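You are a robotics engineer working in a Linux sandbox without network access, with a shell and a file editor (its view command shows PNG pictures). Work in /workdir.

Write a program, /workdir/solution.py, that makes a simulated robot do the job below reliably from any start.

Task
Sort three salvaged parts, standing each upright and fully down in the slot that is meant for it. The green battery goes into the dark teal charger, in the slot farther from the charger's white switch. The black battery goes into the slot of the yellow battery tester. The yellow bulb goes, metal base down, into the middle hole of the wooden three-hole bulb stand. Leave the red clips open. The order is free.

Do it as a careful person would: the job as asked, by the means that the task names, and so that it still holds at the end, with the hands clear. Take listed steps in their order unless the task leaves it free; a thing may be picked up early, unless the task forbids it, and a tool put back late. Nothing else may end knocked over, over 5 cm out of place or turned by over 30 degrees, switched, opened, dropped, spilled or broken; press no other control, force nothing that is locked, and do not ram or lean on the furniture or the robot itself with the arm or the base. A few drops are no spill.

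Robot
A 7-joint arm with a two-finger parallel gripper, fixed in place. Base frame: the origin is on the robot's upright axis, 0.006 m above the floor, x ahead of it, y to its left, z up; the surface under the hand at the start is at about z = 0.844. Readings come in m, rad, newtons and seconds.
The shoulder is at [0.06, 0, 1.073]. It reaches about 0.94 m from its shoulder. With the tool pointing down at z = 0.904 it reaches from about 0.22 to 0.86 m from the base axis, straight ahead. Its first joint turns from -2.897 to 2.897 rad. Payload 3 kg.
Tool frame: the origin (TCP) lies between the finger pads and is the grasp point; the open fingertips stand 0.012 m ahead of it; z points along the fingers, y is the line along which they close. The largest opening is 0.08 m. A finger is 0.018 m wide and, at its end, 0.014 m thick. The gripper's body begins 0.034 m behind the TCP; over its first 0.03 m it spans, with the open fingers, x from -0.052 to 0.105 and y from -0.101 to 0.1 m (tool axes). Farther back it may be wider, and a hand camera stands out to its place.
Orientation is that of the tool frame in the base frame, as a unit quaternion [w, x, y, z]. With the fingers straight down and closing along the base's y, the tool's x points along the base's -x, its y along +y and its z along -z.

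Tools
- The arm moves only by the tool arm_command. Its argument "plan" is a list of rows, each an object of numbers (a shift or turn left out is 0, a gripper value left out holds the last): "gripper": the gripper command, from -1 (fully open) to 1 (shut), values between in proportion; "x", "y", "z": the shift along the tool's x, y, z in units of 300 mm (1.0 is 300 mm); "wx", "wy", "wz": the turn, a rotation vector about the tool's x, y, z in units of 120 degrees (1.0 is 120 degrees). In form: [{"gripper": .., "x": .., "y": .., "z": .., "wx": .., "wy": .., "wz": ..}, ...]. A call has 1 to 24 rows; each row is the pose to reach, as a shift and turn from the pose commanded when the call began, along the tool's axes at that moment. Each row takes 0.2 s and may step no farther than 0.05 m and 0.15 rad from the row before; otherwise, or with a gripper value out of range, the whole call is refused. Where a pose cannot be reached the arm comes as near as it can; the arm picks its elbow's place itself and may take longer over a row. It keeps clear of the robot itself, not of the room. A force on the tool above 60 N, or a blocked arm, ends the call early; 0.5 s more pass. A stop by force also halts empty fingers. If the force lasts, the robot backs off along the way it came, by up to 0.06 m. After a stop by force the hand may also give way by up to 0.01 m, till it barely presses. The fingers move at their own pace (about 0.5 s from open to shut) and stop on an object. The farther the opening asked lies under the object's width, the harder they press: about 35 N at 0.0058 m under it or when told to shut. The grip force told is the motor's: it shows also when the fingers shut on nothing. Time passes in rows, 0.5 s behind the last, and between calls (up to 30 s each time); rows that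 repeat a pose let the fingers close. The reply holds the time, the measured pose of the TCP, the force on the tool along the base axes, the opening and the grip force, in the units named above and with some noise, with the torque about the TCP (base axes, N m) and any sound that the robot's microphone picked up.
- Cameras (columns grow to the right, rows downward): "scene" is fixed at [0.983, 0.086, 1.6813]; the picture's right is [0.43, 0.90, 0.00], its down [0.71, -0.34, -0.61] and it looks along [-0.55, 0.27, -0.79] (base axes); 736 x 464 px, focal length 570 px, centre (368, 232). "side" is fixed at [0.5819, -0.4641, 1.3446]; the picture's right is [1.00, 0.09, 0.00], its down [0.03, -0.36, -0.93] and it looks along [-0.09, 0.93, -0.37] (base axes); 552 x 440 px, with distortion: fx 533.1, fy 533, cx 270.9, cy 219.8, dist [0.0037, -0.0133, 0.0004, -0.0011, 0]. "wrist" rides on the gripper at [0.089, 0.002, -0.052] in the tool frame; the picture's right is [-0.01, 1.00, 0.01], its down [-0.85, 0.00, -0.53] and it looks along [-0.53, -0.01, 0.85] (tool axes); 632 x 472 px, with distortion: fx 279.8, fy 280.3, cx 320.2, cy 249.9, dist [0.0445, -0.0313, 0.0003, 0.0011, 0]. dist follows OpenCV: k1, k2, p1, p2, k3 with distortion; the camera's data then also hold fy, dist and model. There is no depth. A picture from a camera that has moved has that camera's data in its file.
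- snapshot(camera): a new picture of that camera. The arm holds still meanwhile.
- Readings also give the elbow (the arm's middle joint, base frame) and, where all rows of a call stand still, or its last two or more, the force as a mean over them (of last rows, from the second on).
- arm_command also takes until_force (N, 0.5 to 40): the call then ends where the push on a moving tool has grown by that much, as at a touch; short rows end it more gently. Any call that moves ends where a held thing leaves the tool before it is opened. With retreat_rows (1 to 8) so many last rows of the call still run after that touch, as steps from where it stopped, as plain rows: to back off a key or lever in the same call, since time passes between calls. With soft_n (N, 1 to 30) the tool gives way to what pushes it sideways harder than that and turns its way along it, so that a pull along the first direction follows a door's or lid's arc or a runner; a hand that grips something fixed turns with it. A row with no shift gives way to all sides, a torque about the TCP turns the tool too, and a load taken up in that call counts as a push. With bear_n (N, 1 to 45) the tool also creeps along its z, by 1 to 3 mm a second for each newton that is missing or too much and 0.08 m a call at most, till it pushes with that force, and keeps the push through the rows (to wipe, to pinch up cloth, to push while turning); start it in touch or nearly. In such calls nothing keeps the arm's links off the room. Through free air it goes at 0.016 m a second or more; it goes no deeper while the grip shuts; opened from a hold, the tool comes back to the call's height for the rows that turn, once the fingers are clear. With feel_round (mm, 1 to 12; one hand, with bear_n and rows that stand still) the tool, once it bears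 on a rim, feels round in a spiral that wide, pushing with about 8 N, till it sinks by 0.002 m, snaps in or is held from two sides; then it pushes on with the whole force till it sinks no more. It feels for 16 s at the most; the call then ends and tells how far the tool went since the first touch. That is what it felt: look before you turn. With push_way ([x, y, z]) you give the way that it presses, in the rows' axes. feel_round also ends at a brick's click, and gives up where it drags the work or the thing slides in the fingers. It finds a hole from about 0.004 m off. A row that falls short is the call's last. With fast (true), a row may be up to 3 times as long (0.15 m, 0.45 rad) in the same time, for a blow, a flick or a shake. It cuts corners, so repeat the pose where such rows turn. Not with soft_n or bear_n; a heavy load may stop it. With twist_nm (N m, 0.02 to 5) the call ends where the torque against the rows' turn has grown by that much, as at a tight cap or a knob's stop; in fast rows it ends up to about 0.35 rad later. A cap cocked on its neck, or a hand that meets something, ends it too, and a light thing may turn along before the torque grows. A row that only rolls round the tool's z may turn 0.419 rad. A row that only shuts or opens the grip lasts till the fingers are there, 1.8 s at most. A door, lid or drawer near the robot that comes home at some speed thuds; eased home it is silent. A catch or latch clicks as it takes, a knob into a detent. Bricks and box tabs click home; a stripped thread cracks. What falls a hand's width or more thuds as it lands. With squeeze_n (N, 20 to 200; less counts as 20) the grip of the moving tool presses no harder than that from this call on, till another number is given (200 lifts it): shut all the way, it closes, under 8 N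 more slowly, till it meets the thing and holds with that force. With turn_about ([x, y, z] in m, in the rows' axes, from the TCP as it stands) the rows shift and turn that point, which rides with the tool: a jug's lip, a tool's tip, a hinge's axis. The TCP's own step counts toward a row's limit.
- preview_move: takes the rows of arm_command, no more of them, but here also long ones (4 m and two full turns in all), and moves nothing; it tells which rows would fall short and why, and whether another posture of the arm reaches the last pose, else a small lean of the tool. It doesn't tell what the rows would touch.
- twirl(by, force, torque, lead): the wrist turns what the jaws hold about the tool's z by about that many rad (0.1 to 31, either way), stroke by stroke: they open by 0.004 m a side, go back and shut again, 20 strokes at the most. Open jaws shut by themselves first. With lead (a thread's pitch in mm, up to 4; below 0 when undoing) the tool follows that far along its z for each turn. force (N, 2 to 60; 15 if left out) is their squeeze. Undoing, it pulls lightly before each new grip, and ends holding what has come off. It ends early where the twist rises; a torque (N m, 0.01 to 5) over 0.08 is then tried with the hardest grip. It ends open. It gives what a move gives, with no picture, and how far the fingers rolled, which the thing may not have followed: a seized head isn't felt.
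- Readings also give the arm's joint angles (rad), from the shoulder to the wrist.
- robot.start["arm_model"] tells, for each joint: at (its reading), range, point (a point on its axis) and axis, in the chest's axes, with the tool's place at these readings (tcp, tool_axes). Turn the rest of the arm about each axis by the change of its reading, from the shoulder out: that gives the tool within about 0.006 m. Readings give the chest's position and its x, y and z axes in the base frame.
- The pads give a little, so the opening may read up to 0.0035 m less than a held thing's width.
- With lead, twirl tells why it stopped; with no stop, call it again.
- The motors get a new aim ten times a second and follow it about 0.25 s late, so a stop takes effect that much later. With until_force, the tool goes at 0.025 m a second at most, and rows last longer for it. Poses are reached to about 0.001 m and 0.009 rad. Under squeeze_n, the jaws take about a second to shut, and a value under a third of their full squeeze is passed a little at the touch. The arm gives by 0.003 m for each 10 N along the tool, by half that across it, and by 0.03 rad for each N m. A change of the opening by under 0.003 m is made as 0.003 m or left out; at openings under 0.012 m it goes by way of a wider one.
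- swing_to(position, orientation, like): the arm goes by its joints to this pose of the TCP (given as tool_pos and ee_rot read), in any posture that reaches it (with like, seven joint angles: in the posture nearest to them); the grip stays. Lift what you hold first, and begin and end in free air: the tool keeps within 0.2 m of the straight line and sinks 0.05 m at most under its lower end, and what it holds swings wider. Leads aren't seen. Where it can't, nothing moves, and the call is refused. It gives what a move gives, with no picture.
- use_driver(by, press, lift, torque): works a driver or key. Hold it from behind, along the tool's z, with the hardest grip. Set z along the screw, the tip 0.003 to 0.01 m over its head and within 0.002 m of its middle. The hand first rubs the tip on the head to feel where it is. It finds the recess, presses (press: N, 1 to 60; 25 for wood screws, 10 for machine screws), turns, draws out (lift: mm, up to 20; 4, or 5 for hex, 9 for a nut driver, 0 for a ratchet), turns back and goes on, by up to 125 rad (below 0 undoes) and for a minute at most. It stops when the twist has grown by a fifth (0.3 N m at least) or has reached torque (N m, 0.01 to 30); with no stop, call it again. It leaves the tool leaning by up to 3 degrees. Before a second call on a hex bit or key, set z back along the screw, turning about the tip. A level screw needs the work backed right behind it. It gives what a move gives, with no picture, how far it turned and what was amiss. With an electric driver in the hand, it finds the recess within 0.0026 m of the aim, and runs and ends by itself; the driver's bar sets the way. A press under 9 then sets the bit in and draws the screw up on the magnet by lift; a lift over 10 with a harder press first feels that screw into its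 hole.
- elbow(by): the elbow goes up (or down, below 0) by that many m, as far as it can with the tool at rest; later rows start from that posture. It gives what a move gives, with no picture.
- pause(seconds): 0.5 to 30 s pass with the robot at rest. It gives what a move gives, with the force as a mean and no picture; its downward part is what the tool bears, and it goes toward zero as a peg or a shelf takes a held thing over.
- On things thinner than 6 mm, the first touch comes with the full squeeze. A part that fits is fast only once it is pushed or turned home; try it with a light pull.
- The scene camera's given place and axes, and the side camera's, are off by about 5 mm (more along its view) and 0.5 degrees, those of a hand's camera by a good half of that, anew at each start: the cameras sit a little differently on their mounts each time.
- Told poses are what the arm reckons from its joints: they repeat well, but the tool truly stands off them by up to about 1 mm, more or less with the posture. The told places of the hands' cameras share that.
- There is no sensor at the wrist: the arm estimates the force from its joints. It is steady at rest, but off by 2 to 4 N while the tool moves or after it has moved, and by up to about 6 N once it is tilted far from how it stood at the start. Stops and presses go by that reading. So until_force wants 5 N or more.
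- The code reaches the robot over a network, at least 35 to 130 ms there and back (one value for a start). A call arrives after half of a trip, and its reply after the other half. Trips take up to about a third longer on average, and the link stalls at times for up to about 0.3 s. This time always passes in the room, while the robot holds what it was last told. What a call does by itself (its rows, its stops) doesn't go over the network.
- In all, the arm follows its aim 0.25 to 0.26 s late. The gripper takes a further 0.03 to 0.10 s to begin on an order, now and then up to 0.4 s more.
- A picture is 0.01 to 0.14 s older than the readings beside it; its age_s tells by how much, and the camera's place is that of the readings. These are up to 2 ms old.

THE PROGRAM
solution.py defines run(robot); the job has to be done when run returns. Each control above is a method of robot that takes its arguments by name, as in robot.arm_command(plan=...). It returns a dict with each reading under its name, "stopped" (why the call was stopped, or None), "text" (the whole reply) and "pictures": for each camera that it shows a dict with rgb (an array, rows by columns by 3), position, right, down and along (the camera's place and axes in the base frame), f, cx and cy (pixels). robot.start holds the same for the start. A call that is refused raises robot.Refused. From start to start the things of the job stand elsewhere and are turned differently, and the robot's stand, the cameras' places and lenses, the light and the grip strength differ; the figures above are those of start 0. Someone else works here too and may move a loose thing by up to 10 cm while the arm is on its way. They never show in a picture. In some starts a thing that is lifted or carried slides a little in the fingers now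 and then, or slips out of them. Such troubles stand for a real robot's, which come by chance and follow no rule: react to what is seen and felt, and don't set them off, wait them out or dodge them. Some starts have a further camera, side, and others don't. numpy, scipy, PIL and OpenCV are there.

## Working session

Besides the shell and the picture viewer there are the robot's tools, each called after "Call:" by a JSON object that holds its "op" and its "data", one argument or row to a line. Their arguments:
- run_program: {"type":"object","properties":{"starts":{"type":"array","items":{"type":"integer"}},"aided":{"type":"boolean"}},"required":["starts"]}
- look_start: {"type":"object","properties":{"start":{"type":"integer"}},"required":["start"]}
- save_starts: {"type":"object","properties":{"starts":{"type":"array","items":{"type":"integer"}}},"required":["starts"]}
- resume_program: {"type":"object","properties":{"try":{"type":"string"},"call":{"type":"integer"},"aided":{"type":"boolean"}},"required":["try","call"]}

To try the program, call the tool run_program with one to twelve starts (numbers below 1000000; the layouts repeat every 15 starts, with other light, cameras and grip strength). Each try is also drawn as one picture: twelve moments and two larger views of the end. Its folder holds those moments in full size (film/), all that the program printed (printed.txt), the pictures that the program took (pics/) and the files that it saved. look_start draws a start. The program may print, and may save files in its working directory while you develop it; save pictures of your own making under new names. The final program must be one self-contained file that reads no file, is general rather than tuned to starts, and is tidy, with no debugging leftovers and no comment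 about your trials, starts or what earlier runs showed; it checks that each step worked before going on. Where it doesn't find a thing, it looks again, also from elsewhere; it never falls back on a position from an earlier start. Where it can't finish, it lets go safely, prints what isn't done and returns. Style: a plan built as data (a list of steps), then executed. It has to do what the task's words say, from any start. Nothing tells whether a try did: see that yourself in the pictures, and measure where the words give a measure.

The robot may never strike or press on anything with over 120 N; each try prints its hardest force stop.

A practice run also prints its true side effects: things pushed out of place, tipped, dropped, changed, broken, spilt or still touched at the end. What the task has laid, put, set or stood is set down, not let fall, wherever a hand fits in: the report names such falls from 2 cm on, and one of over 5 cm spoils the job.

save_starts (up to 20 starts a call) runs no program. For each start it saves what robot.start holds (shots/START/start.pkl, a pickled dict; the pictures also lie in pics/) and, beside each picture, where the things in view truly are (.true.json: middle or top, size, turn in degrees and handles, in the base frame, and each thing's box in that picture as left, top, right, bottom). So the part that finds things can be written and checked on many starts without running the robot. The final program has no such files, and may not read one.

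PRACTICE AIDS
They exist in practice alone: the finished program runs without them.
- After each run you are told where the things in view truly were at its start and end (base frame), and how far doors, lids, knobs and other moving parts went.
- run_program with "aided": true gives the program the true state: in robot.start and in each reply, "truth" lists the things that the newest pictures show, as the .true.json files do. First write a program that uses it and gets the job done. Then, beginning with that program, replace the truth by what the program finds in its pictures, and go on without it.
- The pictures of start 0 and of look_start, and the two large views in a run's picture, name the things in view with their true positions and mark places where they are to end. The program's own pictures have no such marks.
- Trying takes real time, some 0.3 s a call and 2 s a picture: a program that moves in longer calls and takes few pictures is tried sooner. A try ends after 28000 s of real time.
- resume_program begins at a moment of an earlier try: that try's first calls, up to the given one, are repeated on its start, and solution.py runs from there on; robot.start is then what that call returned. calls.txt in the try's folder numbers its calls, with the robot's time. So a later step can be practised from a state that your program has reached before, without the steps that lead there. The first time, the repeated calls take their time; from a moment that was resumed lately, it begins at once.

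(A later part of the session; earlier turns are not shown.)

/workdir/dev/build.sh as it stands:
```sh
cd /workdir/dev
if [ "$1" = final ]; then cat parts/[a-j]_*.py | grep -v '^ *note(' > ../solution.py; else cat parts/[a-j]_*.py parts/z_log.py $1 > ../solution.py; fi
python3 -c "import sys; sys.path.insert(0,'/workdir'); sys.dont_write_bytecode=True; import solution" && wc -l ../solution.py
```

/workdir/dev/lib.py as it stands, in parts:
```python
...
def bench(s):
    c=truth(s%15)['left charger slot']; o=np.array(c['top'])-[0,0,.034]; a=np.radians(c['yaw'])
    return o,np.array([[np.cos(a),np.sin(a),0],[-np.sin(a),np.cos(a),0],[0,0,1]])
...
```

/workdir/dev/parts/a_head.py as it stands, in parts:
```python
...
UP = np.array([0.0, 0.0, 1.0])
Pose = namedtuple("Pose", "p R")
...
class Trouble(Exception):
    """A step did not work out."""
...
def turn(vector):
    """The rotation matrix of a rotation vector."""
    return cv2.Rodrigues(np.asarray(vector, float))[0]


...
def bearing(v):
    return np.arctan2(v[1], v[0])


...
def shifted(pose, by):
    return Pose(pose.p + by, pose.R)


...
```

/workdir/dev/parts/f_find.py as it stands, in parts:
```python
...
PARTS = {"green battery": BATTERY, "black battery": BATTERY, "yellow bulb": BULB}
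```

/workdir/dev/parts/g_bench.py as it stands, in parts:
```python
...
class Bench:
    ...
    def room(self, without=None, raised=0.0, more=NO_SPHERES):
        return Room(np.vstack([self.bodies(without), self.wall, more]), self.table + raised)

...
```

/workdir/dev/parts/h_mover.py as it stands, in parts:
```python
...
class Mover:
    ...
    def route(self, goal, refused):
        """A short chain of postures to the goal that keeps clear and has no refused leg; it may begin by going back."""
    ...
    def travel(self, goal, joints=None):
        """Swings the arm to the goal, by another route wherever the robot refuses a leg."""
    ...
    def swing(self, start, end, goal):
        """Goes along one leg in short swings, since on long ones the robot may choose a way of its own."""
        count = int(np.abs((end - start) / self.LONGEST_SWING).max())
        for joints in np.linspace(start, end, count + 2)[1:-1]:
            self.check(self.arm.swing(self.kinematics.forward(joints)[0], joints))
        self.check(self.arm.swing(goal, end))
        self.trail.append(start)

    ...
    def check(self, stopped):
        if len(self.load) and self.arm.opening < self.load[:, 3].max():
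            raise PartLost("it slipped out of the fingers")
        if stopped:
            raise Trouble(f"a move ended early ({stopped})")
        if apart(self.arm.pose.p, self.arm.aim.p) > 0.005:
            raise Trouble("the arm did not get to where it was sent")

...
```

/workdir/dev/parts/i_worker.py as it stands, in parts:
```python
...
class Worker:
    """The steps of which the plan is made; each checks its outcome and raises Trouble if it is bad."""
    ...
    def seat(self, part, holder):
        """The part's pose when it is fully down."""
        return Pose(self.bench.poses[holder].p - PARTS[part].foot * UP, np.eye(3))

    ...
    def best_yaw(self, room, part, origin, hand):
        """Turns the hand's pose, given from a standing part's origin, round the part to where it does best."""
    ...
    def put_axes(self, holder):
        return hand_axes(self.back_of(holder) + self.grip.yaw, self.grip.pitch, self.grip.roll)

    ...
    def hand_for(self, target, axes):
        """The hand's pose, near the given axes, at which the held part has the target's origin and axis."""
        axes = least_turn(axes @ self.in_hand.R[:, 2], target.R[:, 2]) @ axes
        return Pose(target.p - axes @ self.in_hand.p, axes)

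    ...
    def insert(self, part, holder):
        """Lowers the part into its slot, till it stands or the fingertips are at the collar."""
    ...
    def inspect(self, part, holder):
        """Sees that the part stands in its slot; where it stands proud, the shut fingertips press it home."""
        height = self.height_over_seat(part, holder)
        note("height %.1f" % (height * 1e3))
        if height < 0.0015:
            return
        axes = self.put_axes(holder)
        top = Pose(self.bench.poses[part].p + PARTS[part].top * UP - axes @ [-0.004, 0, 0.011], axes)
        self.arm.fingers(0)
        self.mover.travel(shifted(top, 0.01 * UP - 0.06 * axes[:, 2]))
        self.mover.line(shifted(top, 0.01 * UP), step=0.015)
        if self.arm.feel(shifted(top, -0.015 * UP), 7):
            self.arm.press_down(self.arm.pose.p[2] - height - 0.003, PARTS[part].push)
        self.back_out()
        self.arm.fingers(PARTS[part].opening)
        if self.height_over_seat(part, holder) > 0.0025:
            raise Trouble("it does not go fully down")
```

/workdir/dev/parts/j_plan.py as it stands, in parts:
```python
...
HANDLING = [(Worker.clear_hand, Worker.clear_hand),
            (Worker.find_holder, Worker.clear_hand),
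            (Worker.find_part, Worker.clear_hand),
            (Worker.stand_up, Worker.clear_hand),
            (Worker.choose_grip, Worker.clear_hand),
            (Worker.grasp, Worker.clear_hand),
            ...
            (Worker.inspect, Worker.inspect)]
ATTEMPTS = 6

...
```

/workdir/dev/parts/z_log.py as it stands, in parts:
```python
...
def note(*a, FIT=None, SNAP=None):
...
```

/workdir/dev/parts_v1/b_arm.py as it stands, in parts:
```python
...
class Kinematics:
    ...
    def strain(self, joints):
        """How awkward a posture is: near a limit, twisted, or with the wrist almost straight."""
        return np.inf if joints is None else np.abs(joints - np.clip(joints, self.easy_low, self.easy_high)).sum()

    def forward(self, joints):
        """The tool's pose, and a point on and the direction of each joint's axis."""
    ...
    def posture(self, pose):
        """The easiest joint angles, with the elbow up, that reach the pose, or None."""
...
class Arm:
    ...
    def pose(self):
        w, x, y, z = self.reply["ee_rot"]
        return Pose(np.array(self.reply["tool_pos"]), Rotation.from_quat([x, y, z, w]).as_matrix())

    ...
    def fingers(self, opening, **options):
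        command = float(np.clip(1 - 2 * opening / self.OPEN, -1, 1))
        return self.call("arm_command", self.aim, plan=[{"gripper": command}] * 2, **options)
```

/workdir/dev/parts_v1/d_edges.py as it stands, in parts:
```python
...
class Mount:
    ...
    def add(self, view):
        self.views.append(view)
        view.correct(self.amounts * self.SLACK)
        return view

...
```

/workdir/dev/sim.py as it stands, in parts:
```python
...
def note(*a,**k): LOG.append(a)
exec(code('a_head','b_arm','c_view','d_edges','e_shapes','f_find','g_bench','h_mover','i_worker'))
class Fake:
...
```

Call:
{"op": "run_program", "data": {
  "starts": [49,60,100,101,102,103],
  "aided": true
}}

```text
start 49: the program ran to its end; ended at 344 s after 210 calls; force stops 0; side effects: none; picture: runs/019_start49/film.png
truly, at the start (base frame, m): rechargeable battery middle [0.57, 0.282, 0.879], turned 52.0 degrees; left charger slot top [0.85, 0.259, 0.884], turned -87.0 degrees; alkaline battery middle [0.548, 0.162, 0.879], turned 83.0 degrees; battery tester slot top [0.454, -0.044, 0.878], turned -86.0 degrees; light bulb middle [0.867, -0.126, 0.943], turned -87.0 degrees; middle bulb stand hole top [0.628, -0.018, 0.861], turned -95.0 degrees; battery tester clip middle [0.476, -0.043, 0.946], turned to 100.0 degrees (shut 0.0, open 100.0); battery tester button middle [0.378, -0.05, 0.881], slid to -0.0 (shut 0.0, open 0.003); battery tester middle [0.418, -0.047, 0.889], turned -86.0 degrees; light bulb middle [0.634, 0.047, 0.915], turned -95.0 degrees; battery tray middle [0.592, 0.222, 0.86], turned -91.0 degrees; light bulb middle [0.622, -0.084, 0.915], turned -95.0 degrees; bulb stand middle [0.628, -0.018, 0.867], turned -95.0 degrees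; used battery box middle [0.713, 0.308, 0.884], turned -87.0 degrees
truly, at the end (base frame, m): rechargeable battery middle [0.85, 0.258, 0.909], turned 35.0 degrees; left charger slot top [0.85, 0.259, 0.884], turned -87.0 degrees; alkaline battery middle [0.455, -0.044, 0.903], turned 69.0 degrees; battery tester slot top [0.454, -0.044, 0.878], turned -86.0 degrees; light bulb middle [0.628, -0.019, 0.915], turned 93.0 degrees; middle bulb stand hole top [0.628, -0.018, 0.861], turned -95.0 degrees; battery tester clip middle [0.476, -0.043, 0.946], turned to 100.0 degrees (shut 0.0, open 100.0); light bulb middle [0.634, 0.047, 0.915], turned -95.0 degrees; battery tester button middle [0.378, -0.05, 0.881], slid to -0.0 (shut 0.0, open 0.003); battery tester middle [0.418, -0.047, 0.889], turned -86.0 degrees; light bulb middle [0.622, -0.084, 0.915], turned -95.0 degrees; battery tray middle [0.593, 0.223, 0.86], turned -91.0 degrees; bulb stand middle [0.628, -0.018, 0.867], turned -95.0 degrees; used battery box middle [0.713, 0.308, 0.884], turned -87.0 degrees
truly, parts that move: battery tester clip turns from 0 (shut) to 100 (open) degrees: 100 at the start, 100 to 100 on the way, 100 at the end; battery tester button slides from 0 (shut) to 3 (open) mm: -0 at the start, -0 to -0 on the way, -0 at the end; battery charger switch turns from -12 (shut) to 12 (open) degrees: -12 at the start, -12 to -12 on the way, -12 at the end; right charger clip turns from 0 (shut) to 100 (open) degrees: 100 at the start, 100 to 100 on the way, 100 at the end; left charger clip turns from 0 (shut) to 100 (open) degrees: 100 at the start, 100 to 100 on the way, 100 at the end; blue cabinet drawer in the fifth row and first col slides from 0 (shut) to 95 (open) mm: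 0 at the start, 0 to 0 on the way, 0 at the end; bulb tester switch turns from -12 (shut) to 12 (open) degrees: -12 at the start, -12 to -12 on the way, -12 at the end; blue cabinet drawer in the fifth row and fifth col slides from 0 (shut) to 95 (open) mm: 0 at the start, 0 to 0 on the way, 0 at the end
Trying again: standing the black battery in the tester, as it slid in the fingers.
Trying again: standing the black battery in the tester, as it slid in the fingers.
Trying again: standing the black battery in the tester, as it slid in the fingers.

start 60: the program ran to its end; ended at 246 s after 153 calls; force stops 0; side effects: none; picture: runs/019_start60/film.png
truly, at the start (base frame, m): rechargeable battery middle [0.437, 0.399, 0.873], turned -157.0 degrees; left charger slot top [0.54, 0.675, 0.878], turned -40.0 degrees; alkaline battery middle [0.448, 0.493, 0.873], turned -30.0 degrees; battery tester slot top [0.507, 0.186, 0.872], turned -46.0 degrees; light bulb middle [0.834, 0.427, 0.937], turned -40.0 degrees; middle bulb stand hole top [0.6, 0.318, 0.856], turned -53.0 degrees; battery tester clip middle [0.523, 0.201, 0.94], turned to 100.0 degrees (shut 0.0, open 100.0); battery tester button middle [0.453, 0.134, 0.875], slid to -0.0 (shut 0.0, open 0.003); battery tray middle [0.407, 0.465, 0.854], turned -24.0 degrees; light bulb middle [0.56, 0.37, 0.909], turned -53.0 degrees; battery tester middle [0.481, 0.161, 0.883], turned -46.0 degrees
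truly, at the end (base frame, m): rechargeable battery middle [0.539, 0.676, 0.903], turned -138.0 degrees; left charger slot top [0.54, 0.675, 0.878], turned -40.0 degrees; alkaline battery middle [0.508, 0.187, 0.898], turned -115.0 degrees; battery tester slot top [0.507, 0.186, 0.872], turned -46.0 degrees; light bulb middle [0.599, 0.317, 0.909], turned 137.0 degrees; middle bulb stand hole top [0.6, 0.318, 0.856], turned -53.0 degrees; battery tester clip middle [0.523, 0.201, 0.94], turned to 100.0 degrees (shut 0.0, open 100.0); light bulb middle [0.56, 0.37, 0.909], turned -53.0 degrees; battery tester button middle [0.453, 0.134, 0.875], slid to -0.0 (shut 0.0, open 0.003); battery tester middle [0.481, 0.161, 0.883], turned -46.0 degrees; battery tray middle [0.407, 0.465, 0.854], turned -24.0 degrees; light bulb middle [0.64, 0.265, 0.909], turned -53.0 degrees; bulb stand middle [0.6, 0.318, 0.861], turned -53.0 degrees; used battery box middle [0.41, 0.608, 0.88], turned -40.0 degrees
truly, parts that move: battery tester clip turns from 0 (shut) to 100 (open) degrees: 100 at the start, 100 to 100 on the way, 100 at the end; battery tester button slides from 0 (shut) to 3 (open) mm: -0 at the start, -0 to -0 on the way, -0 at the end; battery charger switch turns from -12 (shut) to 12 (open) degrees: -12 at the start, -12 to -12 on the way, -12 at the end; right charger clip turns from 0 (shut) to 100 (open) degrees: 100 at the start, 100 to 100 on the way, 100 at the end; left charger clip turns from 0 (shut) to 100 (open) degrees: 100 at the start, 100 to 100 on the way, 100 at the end; blue cabinet drawer in the fifth row and first col slides from 0 (shut) to 95 (open) mm: 0 at the start, 0 to 0 on the way, 0 at the end; bulb tester switch turns from -12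 (shut) to 12 (open) degrees: -12 at the start, -12 to -12 on the way, -12 at the end; blue cabinet drawer in the fifth row and fourth co slides from 0 (shut) to 95 (open) mm: 0 at the start, 0 to 0 on the way, 0 at the end

start 100: the program ran to its end; ended at 251 s after 150 calls; force stops 0; side effects: none; picture: runs/019_start100/film.png
truly, at the start (base frame, m): rechargeable battery middle [0.584, -0.036, 0.879], turned 119.0 degrees; left charger slot top [0.832, 0.047, 0.884], turned -93.0 degrees; alkaline battery middle [0.584, 0.113, 0.879], turned -35.0 degrees; battery tester slot top [0.421, -0.217, 0.878], turned -81.0 degrees; light bulb middle [0.814, -0.338, 0.943], turned -93.0 degrees; middle bulb stand hole top [0.58, -0.224, 0.861], turned -75.0 degrees; battery tray middle [0.573, 0.042, 0.86], turned -80.0 degrees; used battery box middle [0.7, 0.108, 0.887], turned -93.0 degrees
truly, at the end (base frame, m): rechargeable battery middle [0.832, 0.047, 0.909], turned 146.0 degrees; left charger slot top [0.832, 0.047, 0.884], turned -93.0 degrees; alkaline battery middle [0.421, -0.216, 0.903], turned 5.0 degrees; battery tester slot top [0.421, -0.217, 0.878], turned -81.0 degrees; light bulb middle [0.58, -0.225, 0.915], turned -57.0 degrees; middle bulb stand hole top [0.58, -0.224, 0.861], turned -75.0 degrees; light bulb middle [0.563, -0.161, 0.915], turned -75.0 degrees; battery tester clip middle [0.442, -0.213, 0.946], turned to 100.0 degrees (shut 0.0, open 100.0); battery tray middle [0.573, 0.042, 0.86], turned -80.0 degrees; battery tester middle [0.385, -0.223, 0.889], turned -81.0 degrees; used battery box middle [0.7, 0.108, 0.887], turned -93.0 degrees; battery tester button middle [0.346, -0.229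, 0.881], slid to -0.0 (shut 0.0, open 0.003); light bulb middle [0.597, -0.288, 0.915], turned -75.0 degrees; bulb stand middle [0.58, -0.224, 0.867], turned -75.0 degrees; right charger clip middle [0.852, 0.006, 0.952], turned to 100.0 degrees (shut 0.0, open 100.0); left charger clip middle [0.854, 0.046, 0.952], turned to 100.0 degrees (shut 0.0, open 100.0)
truly, parts that move: battery tester clip turns from 0 (shut) to 100 (open) degrees: 100 at the start, 100 to 100 on the way, 100 at the end; battery tester button slides from 0 (shut) to 3 (open) mm: -0 at the start, -0 to -0 on the way, -0 at the end; right charger clip turns from 0 (shut) to 100 (open) degrees: 100 at the start, 100 to 100 on the way, 100 at the end; left charger clip turns from 0 (shut) to 100 (open) degrees: 100 at the start, 100 to 100 on the way, 100 at the end; battery charger switch turns from -12 (shut) to 12 (open) degrees: -12 at the start, -12 to -12 on the way, -12 at the end; top left bench drawer slides from 0 (shut) to 560 (open) mm: 0 at the start, 0 to 0 on the way, 0 at the end; blue cabinet drawer in the fifth row and first col slides from 0 (shut) to 95 (open) mm: 0 at the start, 0 to 0 on the way, 0 at the end; bulb tester switch turns from -12 (shut) to 12 (open) degrees: -12 at the start, -12 to -12 on the way, -12 at the end

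start 101: the program ran to its end; ended at 244 s after 143 calls; force stops 0; side effects: none; picture: runs/019_start101/film.png
truly, at the start (base frame, m): rechargeable battery middle [0.543, 0.127, 0.871], turned -59.0 degrees; left charger slot top [0.831, 0.197, 0.876], turned -89.0 degrees; alkaline battery middle [0.584, 0.114, 0.871], turned 111.0 degrees; battery tester slot top [0.438, -0.104, 0.87], turned -94.0 degrees; light bulb middle [0.84, -0.188, 0.935], turned -89.0 degrees; middle bulb stand hole top [0.609, -0.085, 0.853], turned -70.0 degrees; light bulb middle [0.586, -0.023, 0.907], turned -70.0 degrees; battery tester clip middle [0.459, -0.105, 0.938], turned to 100.0 degrees (shut 0.0, open 100.0); battery tray middle [0.583, 0.153, 0.852], turned -69.0 degrees; light bulb middle [0.632, -0.147, 0.907], turned -70.0 degrees; battery tester button middle [0.362, -0.099, 0.873], slid to -0.0 (shut 0.0, open 0.003); battery tester middle [0.402, -0.101, 0.881], turned -94.0 degrees; bulb stand middle [0.609, -0.085, 0.859], turned -70.0 degrees; used battery box middle [0.695, 0.249, 0.878], turned -89.0 degrees; spare drawer knob middle [0.905, 0.049, 1.172], turned -24.0 degrees; cork middle [0.905, 0.049, 1.232], turned -126.0 degrees
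truly, at the end (base frame, m): rechargeable battery middle [0.832, 0.197, 0.901], turned -41.0 degrees; left charger slot top [0.831, 0.197, 0.876], turned -89.0 degrees; alkaline battery middle [0.439, -0.104, 0.895], turned 123.0 degrees; battery tester slot top [0.438, -0.103, 0.87], turned -94.0 degrees; light bulb middle [0.609, -0.085, 0.907], turned -58.0 degrees; middle bulb stand hole top [0.609, -0.085, 0.853], turned -70.0 degrees; light bulb middle [0.586, -0.023, 0.907], turned -70.0 degrees; battery tester clip middle [0.459, -0.105, 0.938], turned to 100.0 degrees (shut 0.0, open 100.0); battery tray middle [0.583, 0.153, 0.852], turned -69.0 degrees; battery tester button middle [0.362, -0.099, 0.873], slid to -0.0 (shut 0.0, open 0.003); battery tester middle [0.402, -0.101, 0.881], turned -94.0 degrees; light bulb middle [0.632, -0.147, 0.907], turned -70.0 degrees; bulb stand middle [0.609, -0.085, 0.859], turned -70.0 degrees; used battery box middle [0.695, 0.249, 0.878], turned -89.0 degrees; right charger clip middle [0.854, 0.157, 0.944], turned to 100.0 degrees (shut 0.0, open 100.0); spare drawer knob middle [0.905, 0.049, 1.172], turned -24.0 degrees
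truly, parts that move: battery tester clip turns from 0 (shut) to 100 (open) degrees: 100 at the start, 100 to 100 on the way, 100 at the end; battery tester button slides from 0 (shut) to 3 (open) mm: -0 at the start, -0 to -0 on the way, -0 at the end; right charger clip turns from 0 (shut) to 100 (open) degrees: 100 at the start, 100 to 100 on the way, 100 at the end; battery charger switch turns from -12 (shut) to 12 (open) degrees: -12 at the start, -12 to -12 on the way, -12 at the end; left charger clip turns from 0 (shut) to 100 (open) degrees: 100 at the start, 100 to 100 on the way, 100 at the end; blue cabinet drawer in the fifth row and first col slides from 0 (shut) to 95 (open) mm: 0 at the start, 0 to 0 on the way, 0 at the end; blue cabinet drawer in the fifth row and third col slides from 0 (shut) to 95 (open) mm: 0 at the start, 0 to 0 on the way, 0 at the end; bulb tester switch turns from -12 (shut) to 12 (open) degrees: -12 at the start, -12 to -12 on the way, -12 at the end

start 102: the program ran to its end; ended at 260 s after 155 calls; force stops 0; side effects: none; picture: runs/019_start102/film.png
truly, at the start (base frame, m): rechargeable battery middle [0.598, 0.182, 0.884], turned -148.0 degrees; left charger slot top [0.825, 0.158, 0.889], turned -85.0 degrees; alkaline battery middle [0.525, 0.107, 0.884], turned 22.0 degrees; battery tester slot top [0.455, -0.156, 0.883], turned -82.0 degrees; light bulb middle [0.858, -0.225, 0.948], turned -85.0 degrees; middle bulb stand hole top [0.606, -0.149, 0.866], turned -66.0 degrees; light bulb middle [0.579, -0.089, 0.92], turned -66.0 degrees; battery tester clip middle [0.476, -0.153, 0.951], turned to 100.0 degrees (shut 0.0, open 100.0); battery tray middle [0.575, 0.12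, 0.865], turned -85.0 degrees; light bulb middle [0.633, -0.209, 0.92], turned -66.0 degrees; battery tester button middle [0.38, -0.166, 0.886], slid to -0.0 (shut 0.0, open 0.003); battery tester middle [0.419, -0.161, 0.894], turned -82.0 degrees; bulb stand middle [0.606, -0.149, 0.872], turned -66.0 degrees; cork middle [0.908, 0.016, 1.245], turned -122.0 degrees; used battery box middle [0.686, 0.202, 0.889], turned -85.0 degrees; wooden bead middle [0.915, -0.065, 1.242], turned -105.0 degrees
truly, at the end (base frame, m): rechargeable battery middle [0.825, 0.158, 0.914], turned -147.0 degrees; left charger slot top [0.825, 0.158, 0.889], turned -85.0 degrees; alkaline battery middle [0.455, -0.156, 0.908], turned 68.0 degrees; battery tester slot top [0.455, -0.156, 0.883], turned -82.0 degrees; light bulb middle [0.604, -0.15, 0.92], turned -56.0 degrees; middle bulb stand hole top [0.606, -0.149, 0.866], turned -66.0 degrees; light bulb middle [0.579, -0.089, 0.92], turned -66.0 degrees; battery tester clip middle [0.476, -0.153, 0.951], turned to 100.0 degrees (shut 0.0, open 100.0); battery tray middle [0.575, 0.12, 0.865], turned -85.0 degrees; used battery box middle [0.686, 0.202, 0.889], turned -85.0 degrees; battery tester button middle [0.38, -0.166, 0.886], slid to -0.0 (shut 0.0, open 0.003); battery tester middle [0.419, -0.161, 0.894], turned -82.0 degrees; bulb stand middle [0.606, -0.149, 0.872], turned -66.0 degrees; light bulb middle [0.633, -0.209, 0.92], turned -66.0 degrees; right charger clip middle [0.85, 0.12, 0.957], turned to 100.0 degrees (shut 0.0, open 100.0); left charger clip middle [0.847, 0.16, 0.957], turned to 100.0 degrees (shut 0.0, open 100.0)
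truly, parts that move: battery tester clip turns from 0 (shut) to 100 (open) degrees: 100 at the start, 100 to 100 on the way, 100 at the end; battery tester button slides from 0 (shut) to 3 (open) mm: -0 at the start, -0 to -0 on the way, -0 at the end; left charger clip turns from 0 (shut) to 100 (open) degrees: 100 at the start, 100 to 100 on the way, 100 at the end; right charger clip turns from 0 (shut) to 100 (open) degrees: 100 at the start, 100 to 100 on the way, 100 at the end; battery charger switch turns from -12 (shut) to 12 (open) degrees: -12 at the start, -12 to -12 on the way, -12 at the end; blue cabinet drawer in the fifth row and first col slides from 0 (shut) to 95 (open) mm: 0 at the start, 0 to 0 on the way, 0 at the end; bulb tester switch turns from -12 (shut) to 12 (open) degrees: -12 at the start, -12 to -12 on the way, -12 at the end; blue cabinet drawer in the fifth row and fifth col slides from 0 (shut) to 95 (open) mm: 0 at the start, 0 to 0 on the way, 0 at the end

start 103: the program ran to its end; ended at 272 s after 161 calls; force stops 0; side effects: none; picture: runs/019_start103/film.png
truly, at the start (base frame, m): rechargeable battery middle [0.588, 0.22, 0.88], turned -169.0 degrees; left charger slot top [0.812, 0.19, 0.884], turned -84.0 degrees; alkaline battery middle [0.538, 0.107, 0.88], turned 135.0 degrees; battery tester slot top [0.428, -0.143, 0.878], turned -90.0 degrees; light bulb middle [0.851, -0.193, 0.943], turned -84.0 degrees; middle bulb stand hole top [0.588, -0.109, 0.862], turned -66.0 degrees; battery tester clip middle [0.45, -0.143, 0.946], turned to 100.0 degrees (shut 0.0, open 100.0); light bulb middle [0.561, -0.048, 0.915], turned -66.0 degrees; light bulb middle [0.615, -0.169,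 0.915], turned -66.0 degrees; battery tester button middle [0.352, -0.143, 0.881], slid to -0.0 (shut 0.0, open 0.003); battery tester middle [0.392, -0.143, 0.889], turned -90.0 degrees; bulb stand middle [0.588, -0.109, 0.867], turned -66.0 degrees; game disc middle [0.602, -0.318, 0.873], turned -84.0 degrees; disc rest middle [0.602, -0.318, 0.861], turned -84.0 degrees; battery tray middle [0.554, 0.139, 0.86], turned -78.0 degrees
truly, at the end (base frame, m): rechargeable battery middle [0.813, 0.191, 0.91], turned -175.0 degrees; left charger slot top [0.812, 0.19, 0.884], turned -84.0 degrees; alkaline battery middle [0.429, -0.142, 0.904], turned -180.0 degrees; battery tester slot top [0.428, -0.143, 0.878], turned -90.0 degrees; light bulb middle [0.587, -0.109, 0.915], turned 144.0 degrees; middle bulb stand hole top [0.588, -0.109, 0.862], turned -66.0 degrees; light bulb middle [0.561, -0.048, 0.915], turned -66.0 degrees; battery tester clip middle [0.45, -0.143, 0.947], turned to 100.0 degrees (shut 0.0, open 100.0); battery tray middle [0.554, 0.139, 0.86], turned -78.0 degrees; used battery box middle [0.672, 0.231, 0.884], turned -84.0 degrees; light bulb middle [0.615, -0.169, 0.915], turned -66.0 degrees; bulb stand middle [0.588, -0.109, 0.867], turned -66.0 degrees; battery tester button middle [0.352, -0.143, 0.881], slid to -0.0 (shut 0.0, open 0.003); battery tester middle [0.392, -0.143, 0.889], turned -90.0 degrees; right charger clip middle [0.838, 0.153, 0.953], turned to 100.0 degrees (shut 0.0, open 100.0); left charger clip middle [0.834, 0.192, 0.953], turned to 100.0 degrees (shut 0.0, open 100.0)
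truly, parts that move: battery tester clip turns from 0 (shut) to 100 (open) degrees: 100 at the start, 100 to 100 on the way, 100 at the end; battery tester button slides from 0 (shut) to 3 (open) mm: -0 at the start, -0 to -0 on the way, -0 at the end; right charger clip turns from 0 (shut) to 100 (open) degrees: 100 at the start, 100 to 100 on the way, 100 at the end; left charger clip turns from 0 (shut) to 100 (open) degrees: 100 at the start, 100 to 100 on the way, 100 at the end; top left bench drawer slides from 0 (shut) to 560 (open) mm: 0 at the start, 0 to 0 on the way, 0 at the end; battery charger switch turns from -12 (shut) to 12 (open) degrees: -12 at the start, -12 to -12 on the way, -12 at the end; blue cabinet drawer in the fifth row and first col slides from 0 (shut) to 95 (open) mm: 0 at the start, 0 to 0 on the way, 0 at the end; blue cabinet drawer in the fifth row and second co slides from 0 (shut) to 95 (open) mm: 0 at the start, 0 to 0 on the way, 0 at the end
```

```bash
cd /workdir; grep -h "mount" runs/019_*/notes.txt; grep -v "travel\|look \|candidates\|colour" runs/019_start49/notes.txt | sed -n '14,200p' | cut -c1-170 | grep -v "measure"
```

```text
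[9] mount [-3.148  1.439 -0.805  6.909 -1.806 -1.964] [0.795 0.364]
[17] mount [-2.744  1.053 -0.54   1.607 -6.987 -1.395] [0.477 0.205 0.905] ERR [-0.7 -0.5  0.1]
[9] mount [-1.794  4.754 -3.804 -0.657 -2.185  1.847] [0.364 0.136]
[17] mount [-1.43   5.218 -4.096  5.131 -6.004  3.012] [0.341 0.091 0.9  ] ERR [-0.8 -0.5 -0.1]
[9] mount [ 0.011 -3.78   0.828  3.58  -0.575  0.021] [0.    0.818]
[18] mount [ 0.078 -3.56   0.667  5.762 -0.585  0.512] [0.    0.545 0.917] ERR [-0.9  1.1  0.5]
[10] mount [-0.839  0.319 -5.242  0.991 -2.336 -2.025] [0.909 0.932]
[19] mount [-1.05   0.185 -5.291  0.061 -0.597 -2.215] [0.886 0.841 0.865] ERR [0.5 0.8 1.1]
[9] mount [ 0.077  1.956 -0.784  3.     1.692 -0.055] [0.568 0.409]
[17] mount [ 0.15   2.136 -0.731  5.119  1.129  0.414] [0.432 0.545 0.897] ERR [ 0.2 -0.9  0.5]
[10] mount [ 0.501  0.957 -0.773  2.955 -0.937 -4.261] [0.818 0.818]
[18] mount [ 0.364  0.18  -0.403 -4.583 -0.007 -5.491] [0.705 0.591 0.904] ERR [0.1 0.1 0.7]
[35] STEP find_part ('yellow bulb', 'bulb stand')
[41] STEP stand_up ('yellow bulb', 'bulb stand')
[41] STEP choose_grip ('yellow bulb', 'bulb stand')
[41] grip [  0. -31. -90.] 0.62 pick yaw 94
[41] STEP grasp ('yellow bulb', 'bulb stand')
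[49] STEP lift ('yellow bulb', 'bulb stand')
[51] in hand [-0.4 -0.7  2.9] [ 0.1 -0.2] support 0.91 ERR [-0.4 -1.4  0.3]
[52] STEP carry ('yellow bulb', 'bulb stand')
[56] in hand [-0.5 -0.9  2.9] [0.2 0. ] support 0.89 ERR [ 0.2 -1.7  0. ]
[56] STEP insert ('yellow bulb', 'bulb stand')
[59] short 0.1 True [ 0.1 -2.3  0.4] TRUE OFFSET [-1. -1. 54.] tilt 0
[59] STEP release ('yellow bulb', 'bulb stand')
[61] STEP inspect ('yellow bulb', 'bulb stand')
[69] height 0.4
[69] STEP clear_hand ('black battery', 'tester')
[69] STEP find_holder ('black battery', 'tester')
[74] STEP find_part ('black battery', 'tester')
[80] STEP stand_up ('black battery', 'tester')
[80] STEP choose_grip ('black battery', 'tester')
[80] grip [13.   0.  -7.5] 0.48 pick yaw -19
[80] STEP grasp ('black battery', 'tester')
[86] STEP lift ('black battery', 'tester')
[88] in hand [ 3.4  0.  -5.5] [0.  0.3] support 0.54 ERR [ 1.5 -1.5 18.4]
[88] in hand [ 3.7  0.  -5.7] [ 0.  -2.8] support 0.58 ERR [ 0.8 -1.5 18.7]
[88] in hand [-0.8 -0.  12.5] [ 0.  -0.2] support 0.84 ERR [ 1.2 -1.4 -0.1]
[89] TROUBLE it slid in the fingers
[89] STEP clear_hand ('black battery', 'tester')
[93] STEP find_holder ('black battery', 'tester')
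[97] STEP find_part ('black battery', 'tester')
[103] STEP stand_up ('black battery', 'tester')
[103] STEP choose_grip ('black battery', 'tester')
[103] grip [13.   0.  -7.5] 0.48 pick yaw -26
[103] STEP grasp ('black battery', 'tester')
[109] STEP lift ('black battery', 'tester')
[111] in hand [-1.6  0.4 17. ] [0.  0.2] support 0.53 ERR [ 0.2  0.1 -0.2]
[111] in hand [-1.7  0.3 17. ] [-0.   2.2] support 0.59 ERR [ 0.7  0.1 -0.3]
[112] TROUBLE it slid in the fingers
[112] STEP clear_hand ('black battery', 'tester')
[116] STEP find_holder ('black battery', 'tester')
[120] STEP find_part ('black battery', 'tester')
[126] STEP stand_up ('black battery', 'tester')
[126] STEP choose_grip ('black battery', 'tester')
[126] grip [13.   0.  -7.5] 0.48 pick yaw -26
[126] STEP grasp ('black battery', 'tester')
[132] STEP lift ('black battery', 'tester')
[134] in hand [ 2.7  0.  -3.1] [ 0.  -4.7] support 0.54 ERR [ 0.4 -0.5 13.6]
[134] in hand [-0.9 -0.1  9.5] [ 0.  -0.4] support 0.82 ERR [ 0.9 -0.4  0.4]
[134] in hand [-1.1  0.1  9.5] [ 0.1 -2.6] support 0.84 ERR [ 0.1 -0.5  0.4]
[135] TROUBLE it slid in the fingers
[135] STEP clear_hand ('black battery', 'tester')
[139] STEP find_holder ('black battery', 'tester')
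[143] STEP find_part ('black battery', 'tester')
[149] STEP stand_up ('black battery', 'tester')
[149] STEP choose_grip ('black battery', 'tester')
[149] grip [13.   0.  -7.5] 0.48 pick yaw -26
[149] STEP grasp ('black battery', 'tester')
[155] STEP lift ('black battery', 'tester')
[157] in hand [ 2.6 -0.1 -4.6] [ 0.  -0.9] support 0.62 ERR [-0.8 -0.4 -0.7]
[157] in hand [ 2.6 -0.  -4.6] [ 0.1 -2.4] support 0.81 ERR [-1.4 -0.4 -0.7]
[157] in hand [ 2.6  0.  -4.6] [ 0.1 -2.3] support 0.83 ERR [-1.3 -0.5 -0.7]
[158] STEP carry ('black battery', 'tester')
[160] in hand [ 2.8 -0.  -4.7] [0.  0.6] support 0.76 ERR [-1.  -0.6 -0.6]
[160] in hand [ 2.9  0.  -4.8] [0.  2.6] support 0.81 ERR [-0.4 -0.7 -0.5]
[160] in hand [ 3.4  0.1 -5. ] [0.  2.1] support 0.89 ERR [-0.1 -0.7 -0.2]
[160] STEP insert ('black battery', 'tester')
[163] short -0.5 False [-0.3  0.3 -0.6] TRUE OFFSET [ 0.  0. 25.] tilt 0
[163] STEP release ('black battery', 'tester')
[165] STEP inspect ('black battery', 'tester')
[170] height 0.0
[170] STEP clear_hand ('green battery', 'charger')
[170] STEP find_holder ('green battery', 'charger')
[177] STEP find_part ('green battery', 'charger')
[183] STEP stand_up ('green battery', 'charger')
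[183] STEP choose_grip ('green battery', 'charger')
[183] grip [16.   0.  -7.5] 0.72 pick yaw -19
[183] STEP grasp ('green battery', 'charger')
[189] STEP lift ('green battery', 'charger')
[191] in hand [ 3.6 -0.1 -4.7] [-0.  -0.1] support 0.80 ERR [ 0.4 -1.4  0.3]
[192] STEP carry ('green battery', 'charger')
[195] in hand [ 3.3 -0.3 -4.2] [-0.1 -0. ] support 0.89 ERR [ 0.4 -1.   0.6]
[195] STEP insert ('green battery', 'charger')
[198] short -0.9 False [-0.3  0.8  0.3] TRUE OFFSET [ 0. -1. 25.] tilt 0
[198] STEP release ('green battery', 'charger')
[200] STEP inspect ('green battery', 'charger')
[206] height -0.0
[206] STEP withdraw ()
cpu 100.4
```

```bash
cd /workdir/dev; cat > tests/press.py <<'EOF'

# practice only: pretends once that each part stands proud
_h, _done = Worker.height_over_seat, set()
def height_over_seat(self, part, holder):
    h = _h(self, part, holder)
    if part in _done: return h
    _done.add(part); return 0.004
Worker.height_over_seat = height_over_seat
EOF
sh build.sh tests/press.py
```

```text
1689 ../solution.py
```

Call:
{"op": "run_program", "data": {
  "starts": [104,105,106],
  "aided": true
}}

```text
start 104: the program ran to its end; ended at 310 s after 211 calls; force stops 0; side effects: none; picture: runs/020_start104/film.png
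truly, at the start (base frame, m): rechargeable battery middle [0.651, 0.059, 0.877], turned -59.0 degrees; left charger slot top [0.855, 0.136, 0.882], turned -94.0 degrees; alkaline battery middle [0.596, 0.155, 0.877], turned -160.0 degrees; battery tester slot top [0.439, -0.122, 0.876], turned -91.0 degrees; light bulb middle [0.83, -0.248, 0.941], turned -94.0 degrees; middle bulb stand hole top [0.586, -0.117, 0.859], turned -91.0 degrees; battery tester clip middle [0.46, -0.123, 0.944], turned to 100.0 degrees (shut 0.0, open 100.0); light bulb middle [0.585, -0.183, 0.913], turned -91.0 degrees; battery tester button middle [0.363, -0.121, 0.879], slid to -0.0 (shut 0.0, open 0.003); battery tester middle [0.403, -0.122, 0.887], turned -91.0 degrees; light bulb middle [0.586, -0.051, 0.913], turned -91.0 degrees; bulb stand middle [0.586, -0.117, 0.865], turned -91.0 degrees; game disc middle [0.564, -0.331, 0.87], turned -94.0 degrees; disc rest middle [0.564, -0.331, 0.859], turned -94.0 degrees; game disc middle [0.554, -0.486, 0.87], turned -44.0 degrees; disc rest middle [0.554, -0.486, 0.859], turned -94.0 degrees
truly, at the end (base frame, m): rechargeable battery middle [0.855, 0.137, 0.907], turned -6.0 degrees; left charger slot top [0.855, 0.136, 0.882], turned -94.0 degrees; alkaline battery middle [0.439, -0.122, 0.901], turned -164.0 degrees; battery tester slot top [0.439, -0.122, 0.876], turned -91.0 degrees; light bulb middle [0.585, -0.118, 0.913], turned 108.0 degrees; middle bulb stand hole top [0.586, -0.117, 0.859], turned -91.0 degrees; light bulb middle [0.586, -0.051, 0.913], turned -91.0 degrees; battery tester clip middle [0.46, -0.123, 0.944], turned to 100.0 degrees (shut 0.0, open 100.0); battery tray middle [0.594, 0.137, 0.858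], turned -88.0 degrees; battery tester button middle [0.363, -0.121, 0.879], slid to -0.0 (shut 0.0, open 0.003); battery tester middle [0.403, -0.122, 0.887], turned -91.0 degrees; light bulb middle [0.585, -0.183, 0.913], turned -91.0 degrees; bulb stand middle [0.586, -0.117, 0.865], turned -91.0 degrees; used battery box middle [0.723, 0.2, 0.884], turned -94.0 degrees; right charger clip middle [0.874, 0.095, 0.95], turned to 100.0 degrees (shut 0.0, open 100.0)
truly, parts that move: battery tester clip turns from 0 (shut) to 100 (open) degrees: 100 at the start, 100 to 100 on the way, 100 at the end; battery tester button slides from 0 (shut) to 3 (open) mm: -0 at the start, -0 to -0 on the way, -0 at the end; battery charger switch turns from -12 (shut) to 12 (open) degrees: -12 at the start, -12 to -12 on the way, -12 at the end; right charger clip turns from 0 (shut) to 100 (open) degrees: 100 at the start, 100 to 100 on the way, 100 at the end; top left bench drawer slides from 0 (shut) to 560 (open) mm: 0 at the start, 0 to 0 on the way, 0 at the end; left charger clip turns from 0 (shut) to 100 (open) degrees: 100 at the start, 100 to 100 on the way, 100 at the end; blue cabinet drawer in the fifth row and first col slides from 0 (shut) to 95 (open) mm: 0 at the start, 0 to 0 on the way, 0 at the end; bulb tester switch turns from -12 (shut) to 12 (open) degrees: -12 at the start, -12 to -12 on the way, -12 at the end

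start 105: the program ran to its end; ended at 302 s after 195 calls; force stops 0; side effects: none; picture: runs/020_start105/film.png
truly, at the start (base frame, m): rechargeable battery middle [0.437, 0.399, 0.873], turned -157.0 degrees; left charger slot top [0.54, 0.675, 0.878], turned -40.0 degrees; alkaline battery middle [0.448, 0.493, 0.873], turned -30.0 degrees; battery tester slot top [0.507, 0.186, 0.872], turned -46.0 degrees; light bulb middle [0.834, 0.427, 0.937], turned -40.0 degrees; middle bulb stand hole top [0.6, 0.318, 0.856], turned -53.0 degrees; battery tray middle [0.407, 0.465, 0.854], turned -24.0 degrees; light bulb middle [0.56, 0.37, 0.909], turned -53.0 degrees; used battery box middle [0.41, 0.608, 0.88], turned -40.0 degrees; battery tester clip middle [0.523, 0.201, 0.94], turned to 100.0 degrees (shut 0.0, open 100.0); bulb stand middle [0.6, 0.318, 0.861], turned -53.0 degrees; light bulb middle [0.64, 0.265, 0.909], turned -53.0 degrees; right charger clip middle [0.584, 0.666, 0.946], turned to 100.0 degrees (shut 0.0, open 100.0); left charger clip middle [0.554, 0.692, 0.946], turned to 100.0 degrees (shut 0.0, open 100.0); battery tester middle [0.481, 0.161, 0.883], turned -46.0 degrees; battery charger switch middle [0.607, 0.608, 0.885], turned to -12.0 degrees (shut -12.0, open 12.0)
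truly, at the end (base frame, m): rechargeable battery middle [0.54, 0.676, 0.903], turned -137.0 degrees; left charger slot top [0.54, 0.675, 0.878], turned -40.0 degrees; alkaline battery middle [0.509, 0.187, 0.897], turned -55.0 degrees; battery tester slot top [0.508, 0.186, 0.872], turned -46.0 degrees; light bulb middle [0.6, 0.318, 0.909], turned 137.0 degrees; middle bulb stand hole top [0.6, 0.318, 0.856], turned -53.0 degrees; battery tester clip middle [0.523, 0.201, 0.94], turned to 100.0 degrees (shut 0.0, open 100.0); light bulb middle [0.56, 0.37, 0.909], turned -53.0 degrees; battery tester button middle [0.453, 0.134, 0.875], slid to -0.0 (shut 0.0, open 0.003); battery tester middle [0.482, 0.161, 0.883], turned -46.0 degrees; battery tray middle [0.407, 0.465, 0.854], turned -24.0 degrees; light bulb middle [0.64, 0.265, 0.909], turned -53.0 degrees; bulb stand middle [0.6, 0.318, 0.861], turned -53.0 degrees; used battery box middle [0.41, 0.608, 0.88], turned -40.0 degrees
truly, parts that move: battery tester clip turns from 0 (shut) to 100 (open) degrees: 100 at the start, 100 to 100 on the way, 100 at the end; right charger clip turns from 0 (shut) to 100 (open) degrees: 100 at the start, 100 to 100 on the way, 100 at the end; left charger clip turns from 0 (shut) to 100 (open) degrees: 100 at the start, 100 to 100 on the way, 100 at the end; battery charger switch turns from -12 (shut) to 12 (open) degrees: -12 at the start, -12 to -12 on the way, -12 at the end; battery tester button slides from 0 (shut) to 3 (open) mm: -0 at the start, -0 to -0 on the way, -0 at the end; blue cabinet drawer in the fifth row and first col slides from 0 (shut) to 95 (open) mm: 0 at the start, 0 to 0 on the way, 0 at the end; bulb tester switch turns from -12 (shut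) to 12 (open) degrees: -12 at the start, -12 to -12 on the way, -12 at the end; blue cabinet drawer in the fifth row and fifth col slides from 0 (shut) to 95 (open) mm: 0 at the start, 0 to 0 on the way, 0 at the end
Trying again: standing the yellow bulb in the bulb stand, as a place is out of the arm's reach.

start 106: the program ran to its end; ended at 316 s after 208 calls; force stops 0; side effects: none; picture: runs/020_start106/film.png
truly, at the start (base frame, m): rechargeable battery middle [0.575, 0.301, 0.887], turned -164.0 degrees; left charger slot top [0.822, 0.41, 0.891], turned -85.0 degrees; alkaline battery middle [0.589, 0.37, 0.887], turned -31.0 degrees; battery tester slot top [0.448, 0.086, 0.885], turned -98.0 degrees; light bulb middle [0.857, 0.027, 0.95], turned -85.0 degrees; middle bulb stand hole top [0.612, 0.107, 0.869], turned -94.0 degrees; battery tester clip middle [0.47, 0.083, 0.953], turned to 100.0 degrees (shut 0.0, open 100.0); light bulb middle [0.608, 0.041, 0.922], turned -94.0 degrees; game disc middle [0.607, -0.096, 0.879], turned -85.0 degrees; battery tester button middle [0.373, 0.096, 0.888], slid to -0.0 (shut 0.0, open 0.003); battery tester middle [0.413, 0.09, 0.896], turned -98.0 degrees; disc rest middle [0.607, -0.096, 0.868], turned -85.0 degrees; game disc middle [0.621, -0.251, 0.879], turned -35.0 degrees; disc rest middle [0.621, -0.251, 0.868], turned -85.0 degrees; bulb stand middle [0.612, 0.107, 0.874], turned -94.0 degrees; light bulb middle [0.616, 0.172, 0.922], turned -94.0 degrees
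truly, at the end (base frame, m): rechargeable battery middle [0.822, 0.41, 0.917], turned -162.0 degrees; left charger slot top [0.822, 0.41, 0.891], turned -85.0 degrees; alkaline battery middle [0.45, 0.086, 0.911], turned -80.0 degrees; battery tester slot top [0.45, 0.086, 0.885], turned -98.0 degrees; light bulb middle [0.611, 0.106, 0.922], turned 94.0 degrees; middle bulb stand hole top [0.612, 0.107, 0.869], turned -94.0 degrees; battery tester clip middle [0.472, 0.083, 0.954], turned to 100.0 degrees (shut 0.0, open 100.0); battery tester button middle [0.375, 0.096, 0.888], slid to -0.0 (shut 0.0, open 0.003); light bulb middle [0.616, 0.172, 0.922], turned -94.0 degrees; battery tester middle [0.415, 0.091, 0.896], turned -98.0 degrees; light bulb middle [0.608, 0.041, 0.922], turned -94.0 degrees; battery tray middle [0.566, 0.371, 0.867], turned -78.0 degrees; bulb stand middle [0.612, 0.107, 0.874], turned -94.0 degrees; used battery box middle [0.683, 0.453, 0.893], turned -85.0 degrees
truly, parts that move: battery tester clip turns from 0 (shut) to 100 (open) degrees: 100 at the start, 100 to 100 on the way, 100 at the end; battery tester button slides from 0 (shut) to 3 (open) mm: -0 at the start, -0 to -0 on the way, -0 at the end; top left bench drawer slides from 0 (shut) to 560 (open) mm: 0 at the start, 0 to 0 on the way, 0 at the end; battery charger switch turns from -12 (shut) to 12 (open) degrees: -12 at the start, -12 to -12 on the way, -12 at the end; right charger clip turns from 0 (shut) to 100 (open) degrees: 100 at the start, 100 to 100 on the way, 100 at the end; left charger clip turns from 0 (shut) to 100 (open) degrees: 100 at the start, 100 to 100 on the way, 100 at the end; bulb tester switch turns from -12 (shut) to 12 (open)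 degrees: -12 at the start, -12 to -12 on the way, -12 at the end; blue cabinet drawer in the fifth row and fifth col slides from 0 (shut) to 95 (open) mm: 0 at the start, 0 to 0 on the way, 0 at the end
```

```bash
cd /workdir; grep -h "press\|height\|TROUBLE\|grip \[\|HEARD" runs/020_start105/notes.txt runs/020_start106/notes.txt | cut -c1-150
```

```text
[35] grip [  0. -31. -90.] 0.53 pick yaw 101
[63] height 4.0
[65] TROUBLE a place is out of the arm's reach
[73] height -0.4
[86] grip [ 16.   0. -15.] 0.55 pick yaw 4
[110] height 4.0
[117] press [-0.063  0.248  0.   ] [-2.7 -0.8 11.8]
[118] press [0.237 0.348 0.   ] [-3.3 -1.4 16.8]
[119] press [ 0.037  0.048 -0.1  ] [-5.4 -1.4 25.2]
[120] press [ 0.137  0.248 -0.1  ] [-6.6 -2.8 32.3]
[121] press [ 0.337  0.348 -0.1  ] [-9.9 -3.4 41.4]
[122] press [0.637 0.148 0.   ] [-12.4  -3.8  50.7]
[145] grip [16.   0.  -7.5] 0.7 pick yaw -26
[168] height 4.0
[174] press [0.365 0.515 0.   ] [-0.3 -0.6  6.6]
[175] press [0.265 0.115 0.   ] [-1.2 -1.4  9.6]
[176] press [ 0.065  0.115 -0.1  ] [-0.3 -4.  14.6]
[177] press [0.365 0.615 0.1  ] [-0.3 -1.4 20.5]
[178] press [0.165 0.415 0.   ] [-4.9 -3.7 26.8]
[179] press [0.165 0.415 0.   ] [-6.2 -5.7 32.2]
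[180] press [0.265 0.515 0.   ] [-6.9 -6.9 37.3]
[181] press [0.265 0.415 0.   ] [-6.2 -7.6 42. ]
[182] press [0.365 1.215 0.   ] [-6.3 -9.8 46. ]
[39] grip [  0. -31. -90.] 0.63 pick yaw 86
[69] height 4.0
[76] press [ 0.817  0.112 -0.2  ] [-1.4 -1.8  6.6]
[77] press [ 2.117 -0.288 -0.5  ] [-0.2 -2.4 14.4]
[102] grip [16.   0.  -7.5] 0.6 pick yaw -4
[123] height 4.0
[129] press [ 0.421  0.3   -0.2  ] [ 1.5 -3.8  8.2]
[130] press [ 0.421  0.2   -0.2  ] [ 0.  -5.3 17.8]
[131] press [ 1.121  0.6   -0.3  ] [-1.3 -6.7 27.8]
[132] press [ 1.621  0.7   -0.3  ] [-0.9 -8.2 36.5]
[133] press [ 2.021  1.3   -0.2  ] [-1.5 -9.9 43.6]
[134] press [ 2.321  1.5   -0.2  ] [ -1.5 -12.   55.4]
[156] grip [28.   0.  -7.5] 0.61 pick yaw -34
[179] height 4.0
[185] press [-0.192  0.038 -0.1  ] [ 1.8 -2.6  6.2]
[186] press [-0.192  0.038 -1.   ] [ 1.5 -2.8 10.4]
[187] press [ 0.008  0.438 -4.6  ] [ 1.8 -2.9 10.1]
[188] press [ 0.008  0.138 -6.7  ] [ 2.  -3.6 12.6]
[189] press [-0.492  0.238 -6.8  ] [-1.  -4.7 17.3]
[190] press [-0.492  0.338 -6.8  ] [-2.  -5.5 21.9]
[191] press [-0.292  0.438 -6.8  ] [-2.9 -6.3 27.1]
[192] press [-0.392  0.638 -6.9  ] [-2.1 -4.7 31.5]
[193] press [ 0.108  0.838 -6.9  ] [-5.  -6.3 36.9]
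[194] press [ 0.008  0.838 -6.9  ] [-4.5 -6.6 41.5]
[195] press [ 0.008  0.838 -6.9  ] [-5.9 -7.8 46.7]
```

```bash
cd /workdir/dev; cat > /tmp/e.py <<'EOF'
import sys; sys.path.insert(0,'.'); from ed import *
sub('i_worker',
'''        top = Pose(self.bench.poses[part].p + PARTS[part].top * UP - axes @ [-0.004, 0, 0.011], axes)
        self.arm.fingers(0)
        self.mover.travel(shifted(top, 0.01 * UP - 0.06 * axes[:, 2]))
''','''        hand = Pose(PARTS[part].top * UP - axes @ [-0.004, 0, 0.011], axes)
        merit, top, _ = self.best_yaw(self.bench.room(without=part), part, self.bench.poses[part].p, hand)
        if not merit:
            raise Trouble("there is no room to press it home")
        self.arm.fingers(0)
        self.mover.travel(shifted(top, 0.01 * UP - 0.06 * top.R[:, 2]))
''')
sub('j_plan','ATTEMPTS = 6','ATTEMPTS = 10')
EOF
python3 - < /tmp/e.py
cat > tests/drop.py <<'EOF'

# practice only: lets go of each part once, somewhere between lifting and the slot
_carry, _done = Worker.carry, set()
def carry(self, part, holder):
    if part in _done: return _carry(self, part, holder)
    _done.add(part)
    rng = np.random.default_rng(int(abs(self.pick.p[0]) * 1e6))
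    put = self.hand_for(self.seat(part, holder), self.put_axes(holder))
    poses = [shifted(put, turn(UP * bearing(put.R[:, 0])) @ shift) for shift in PARTS[part].stand_offs]
    goal = min(poses, key=lambda pose: round(self.kinematics.strain(self.kinematics.posture(pose)), 1))
    chain = self.mover.route(self.kinematics.posture(goal), [])
    f = rng.uniform(0, 1) * (len(chain) - 1); k = int(f)
    chain = chain[:k + 1] + [chain[k] + (f - k) * (chain[k + 1] - chain[k])]
    for leg in zip(chain, chain[1:]): self.mover.swing(*leg, self.kinematics.forward(leg[1])[0])
    note("DROP", f, self.arm.pose.p)
    self.arm.fingers(self.arm.opening + 0.008); self.robot.pause(seconds=0.5); self.arm.fingers(0)
    self.mover.check(None)
HANDLING[:] = [(carry if a is _carry else a, carry if b is _carry else b) for a, b in HANDLING]
EOF
sh build.sh tests/drop.py
```

```text
1702 ../solution.py
```

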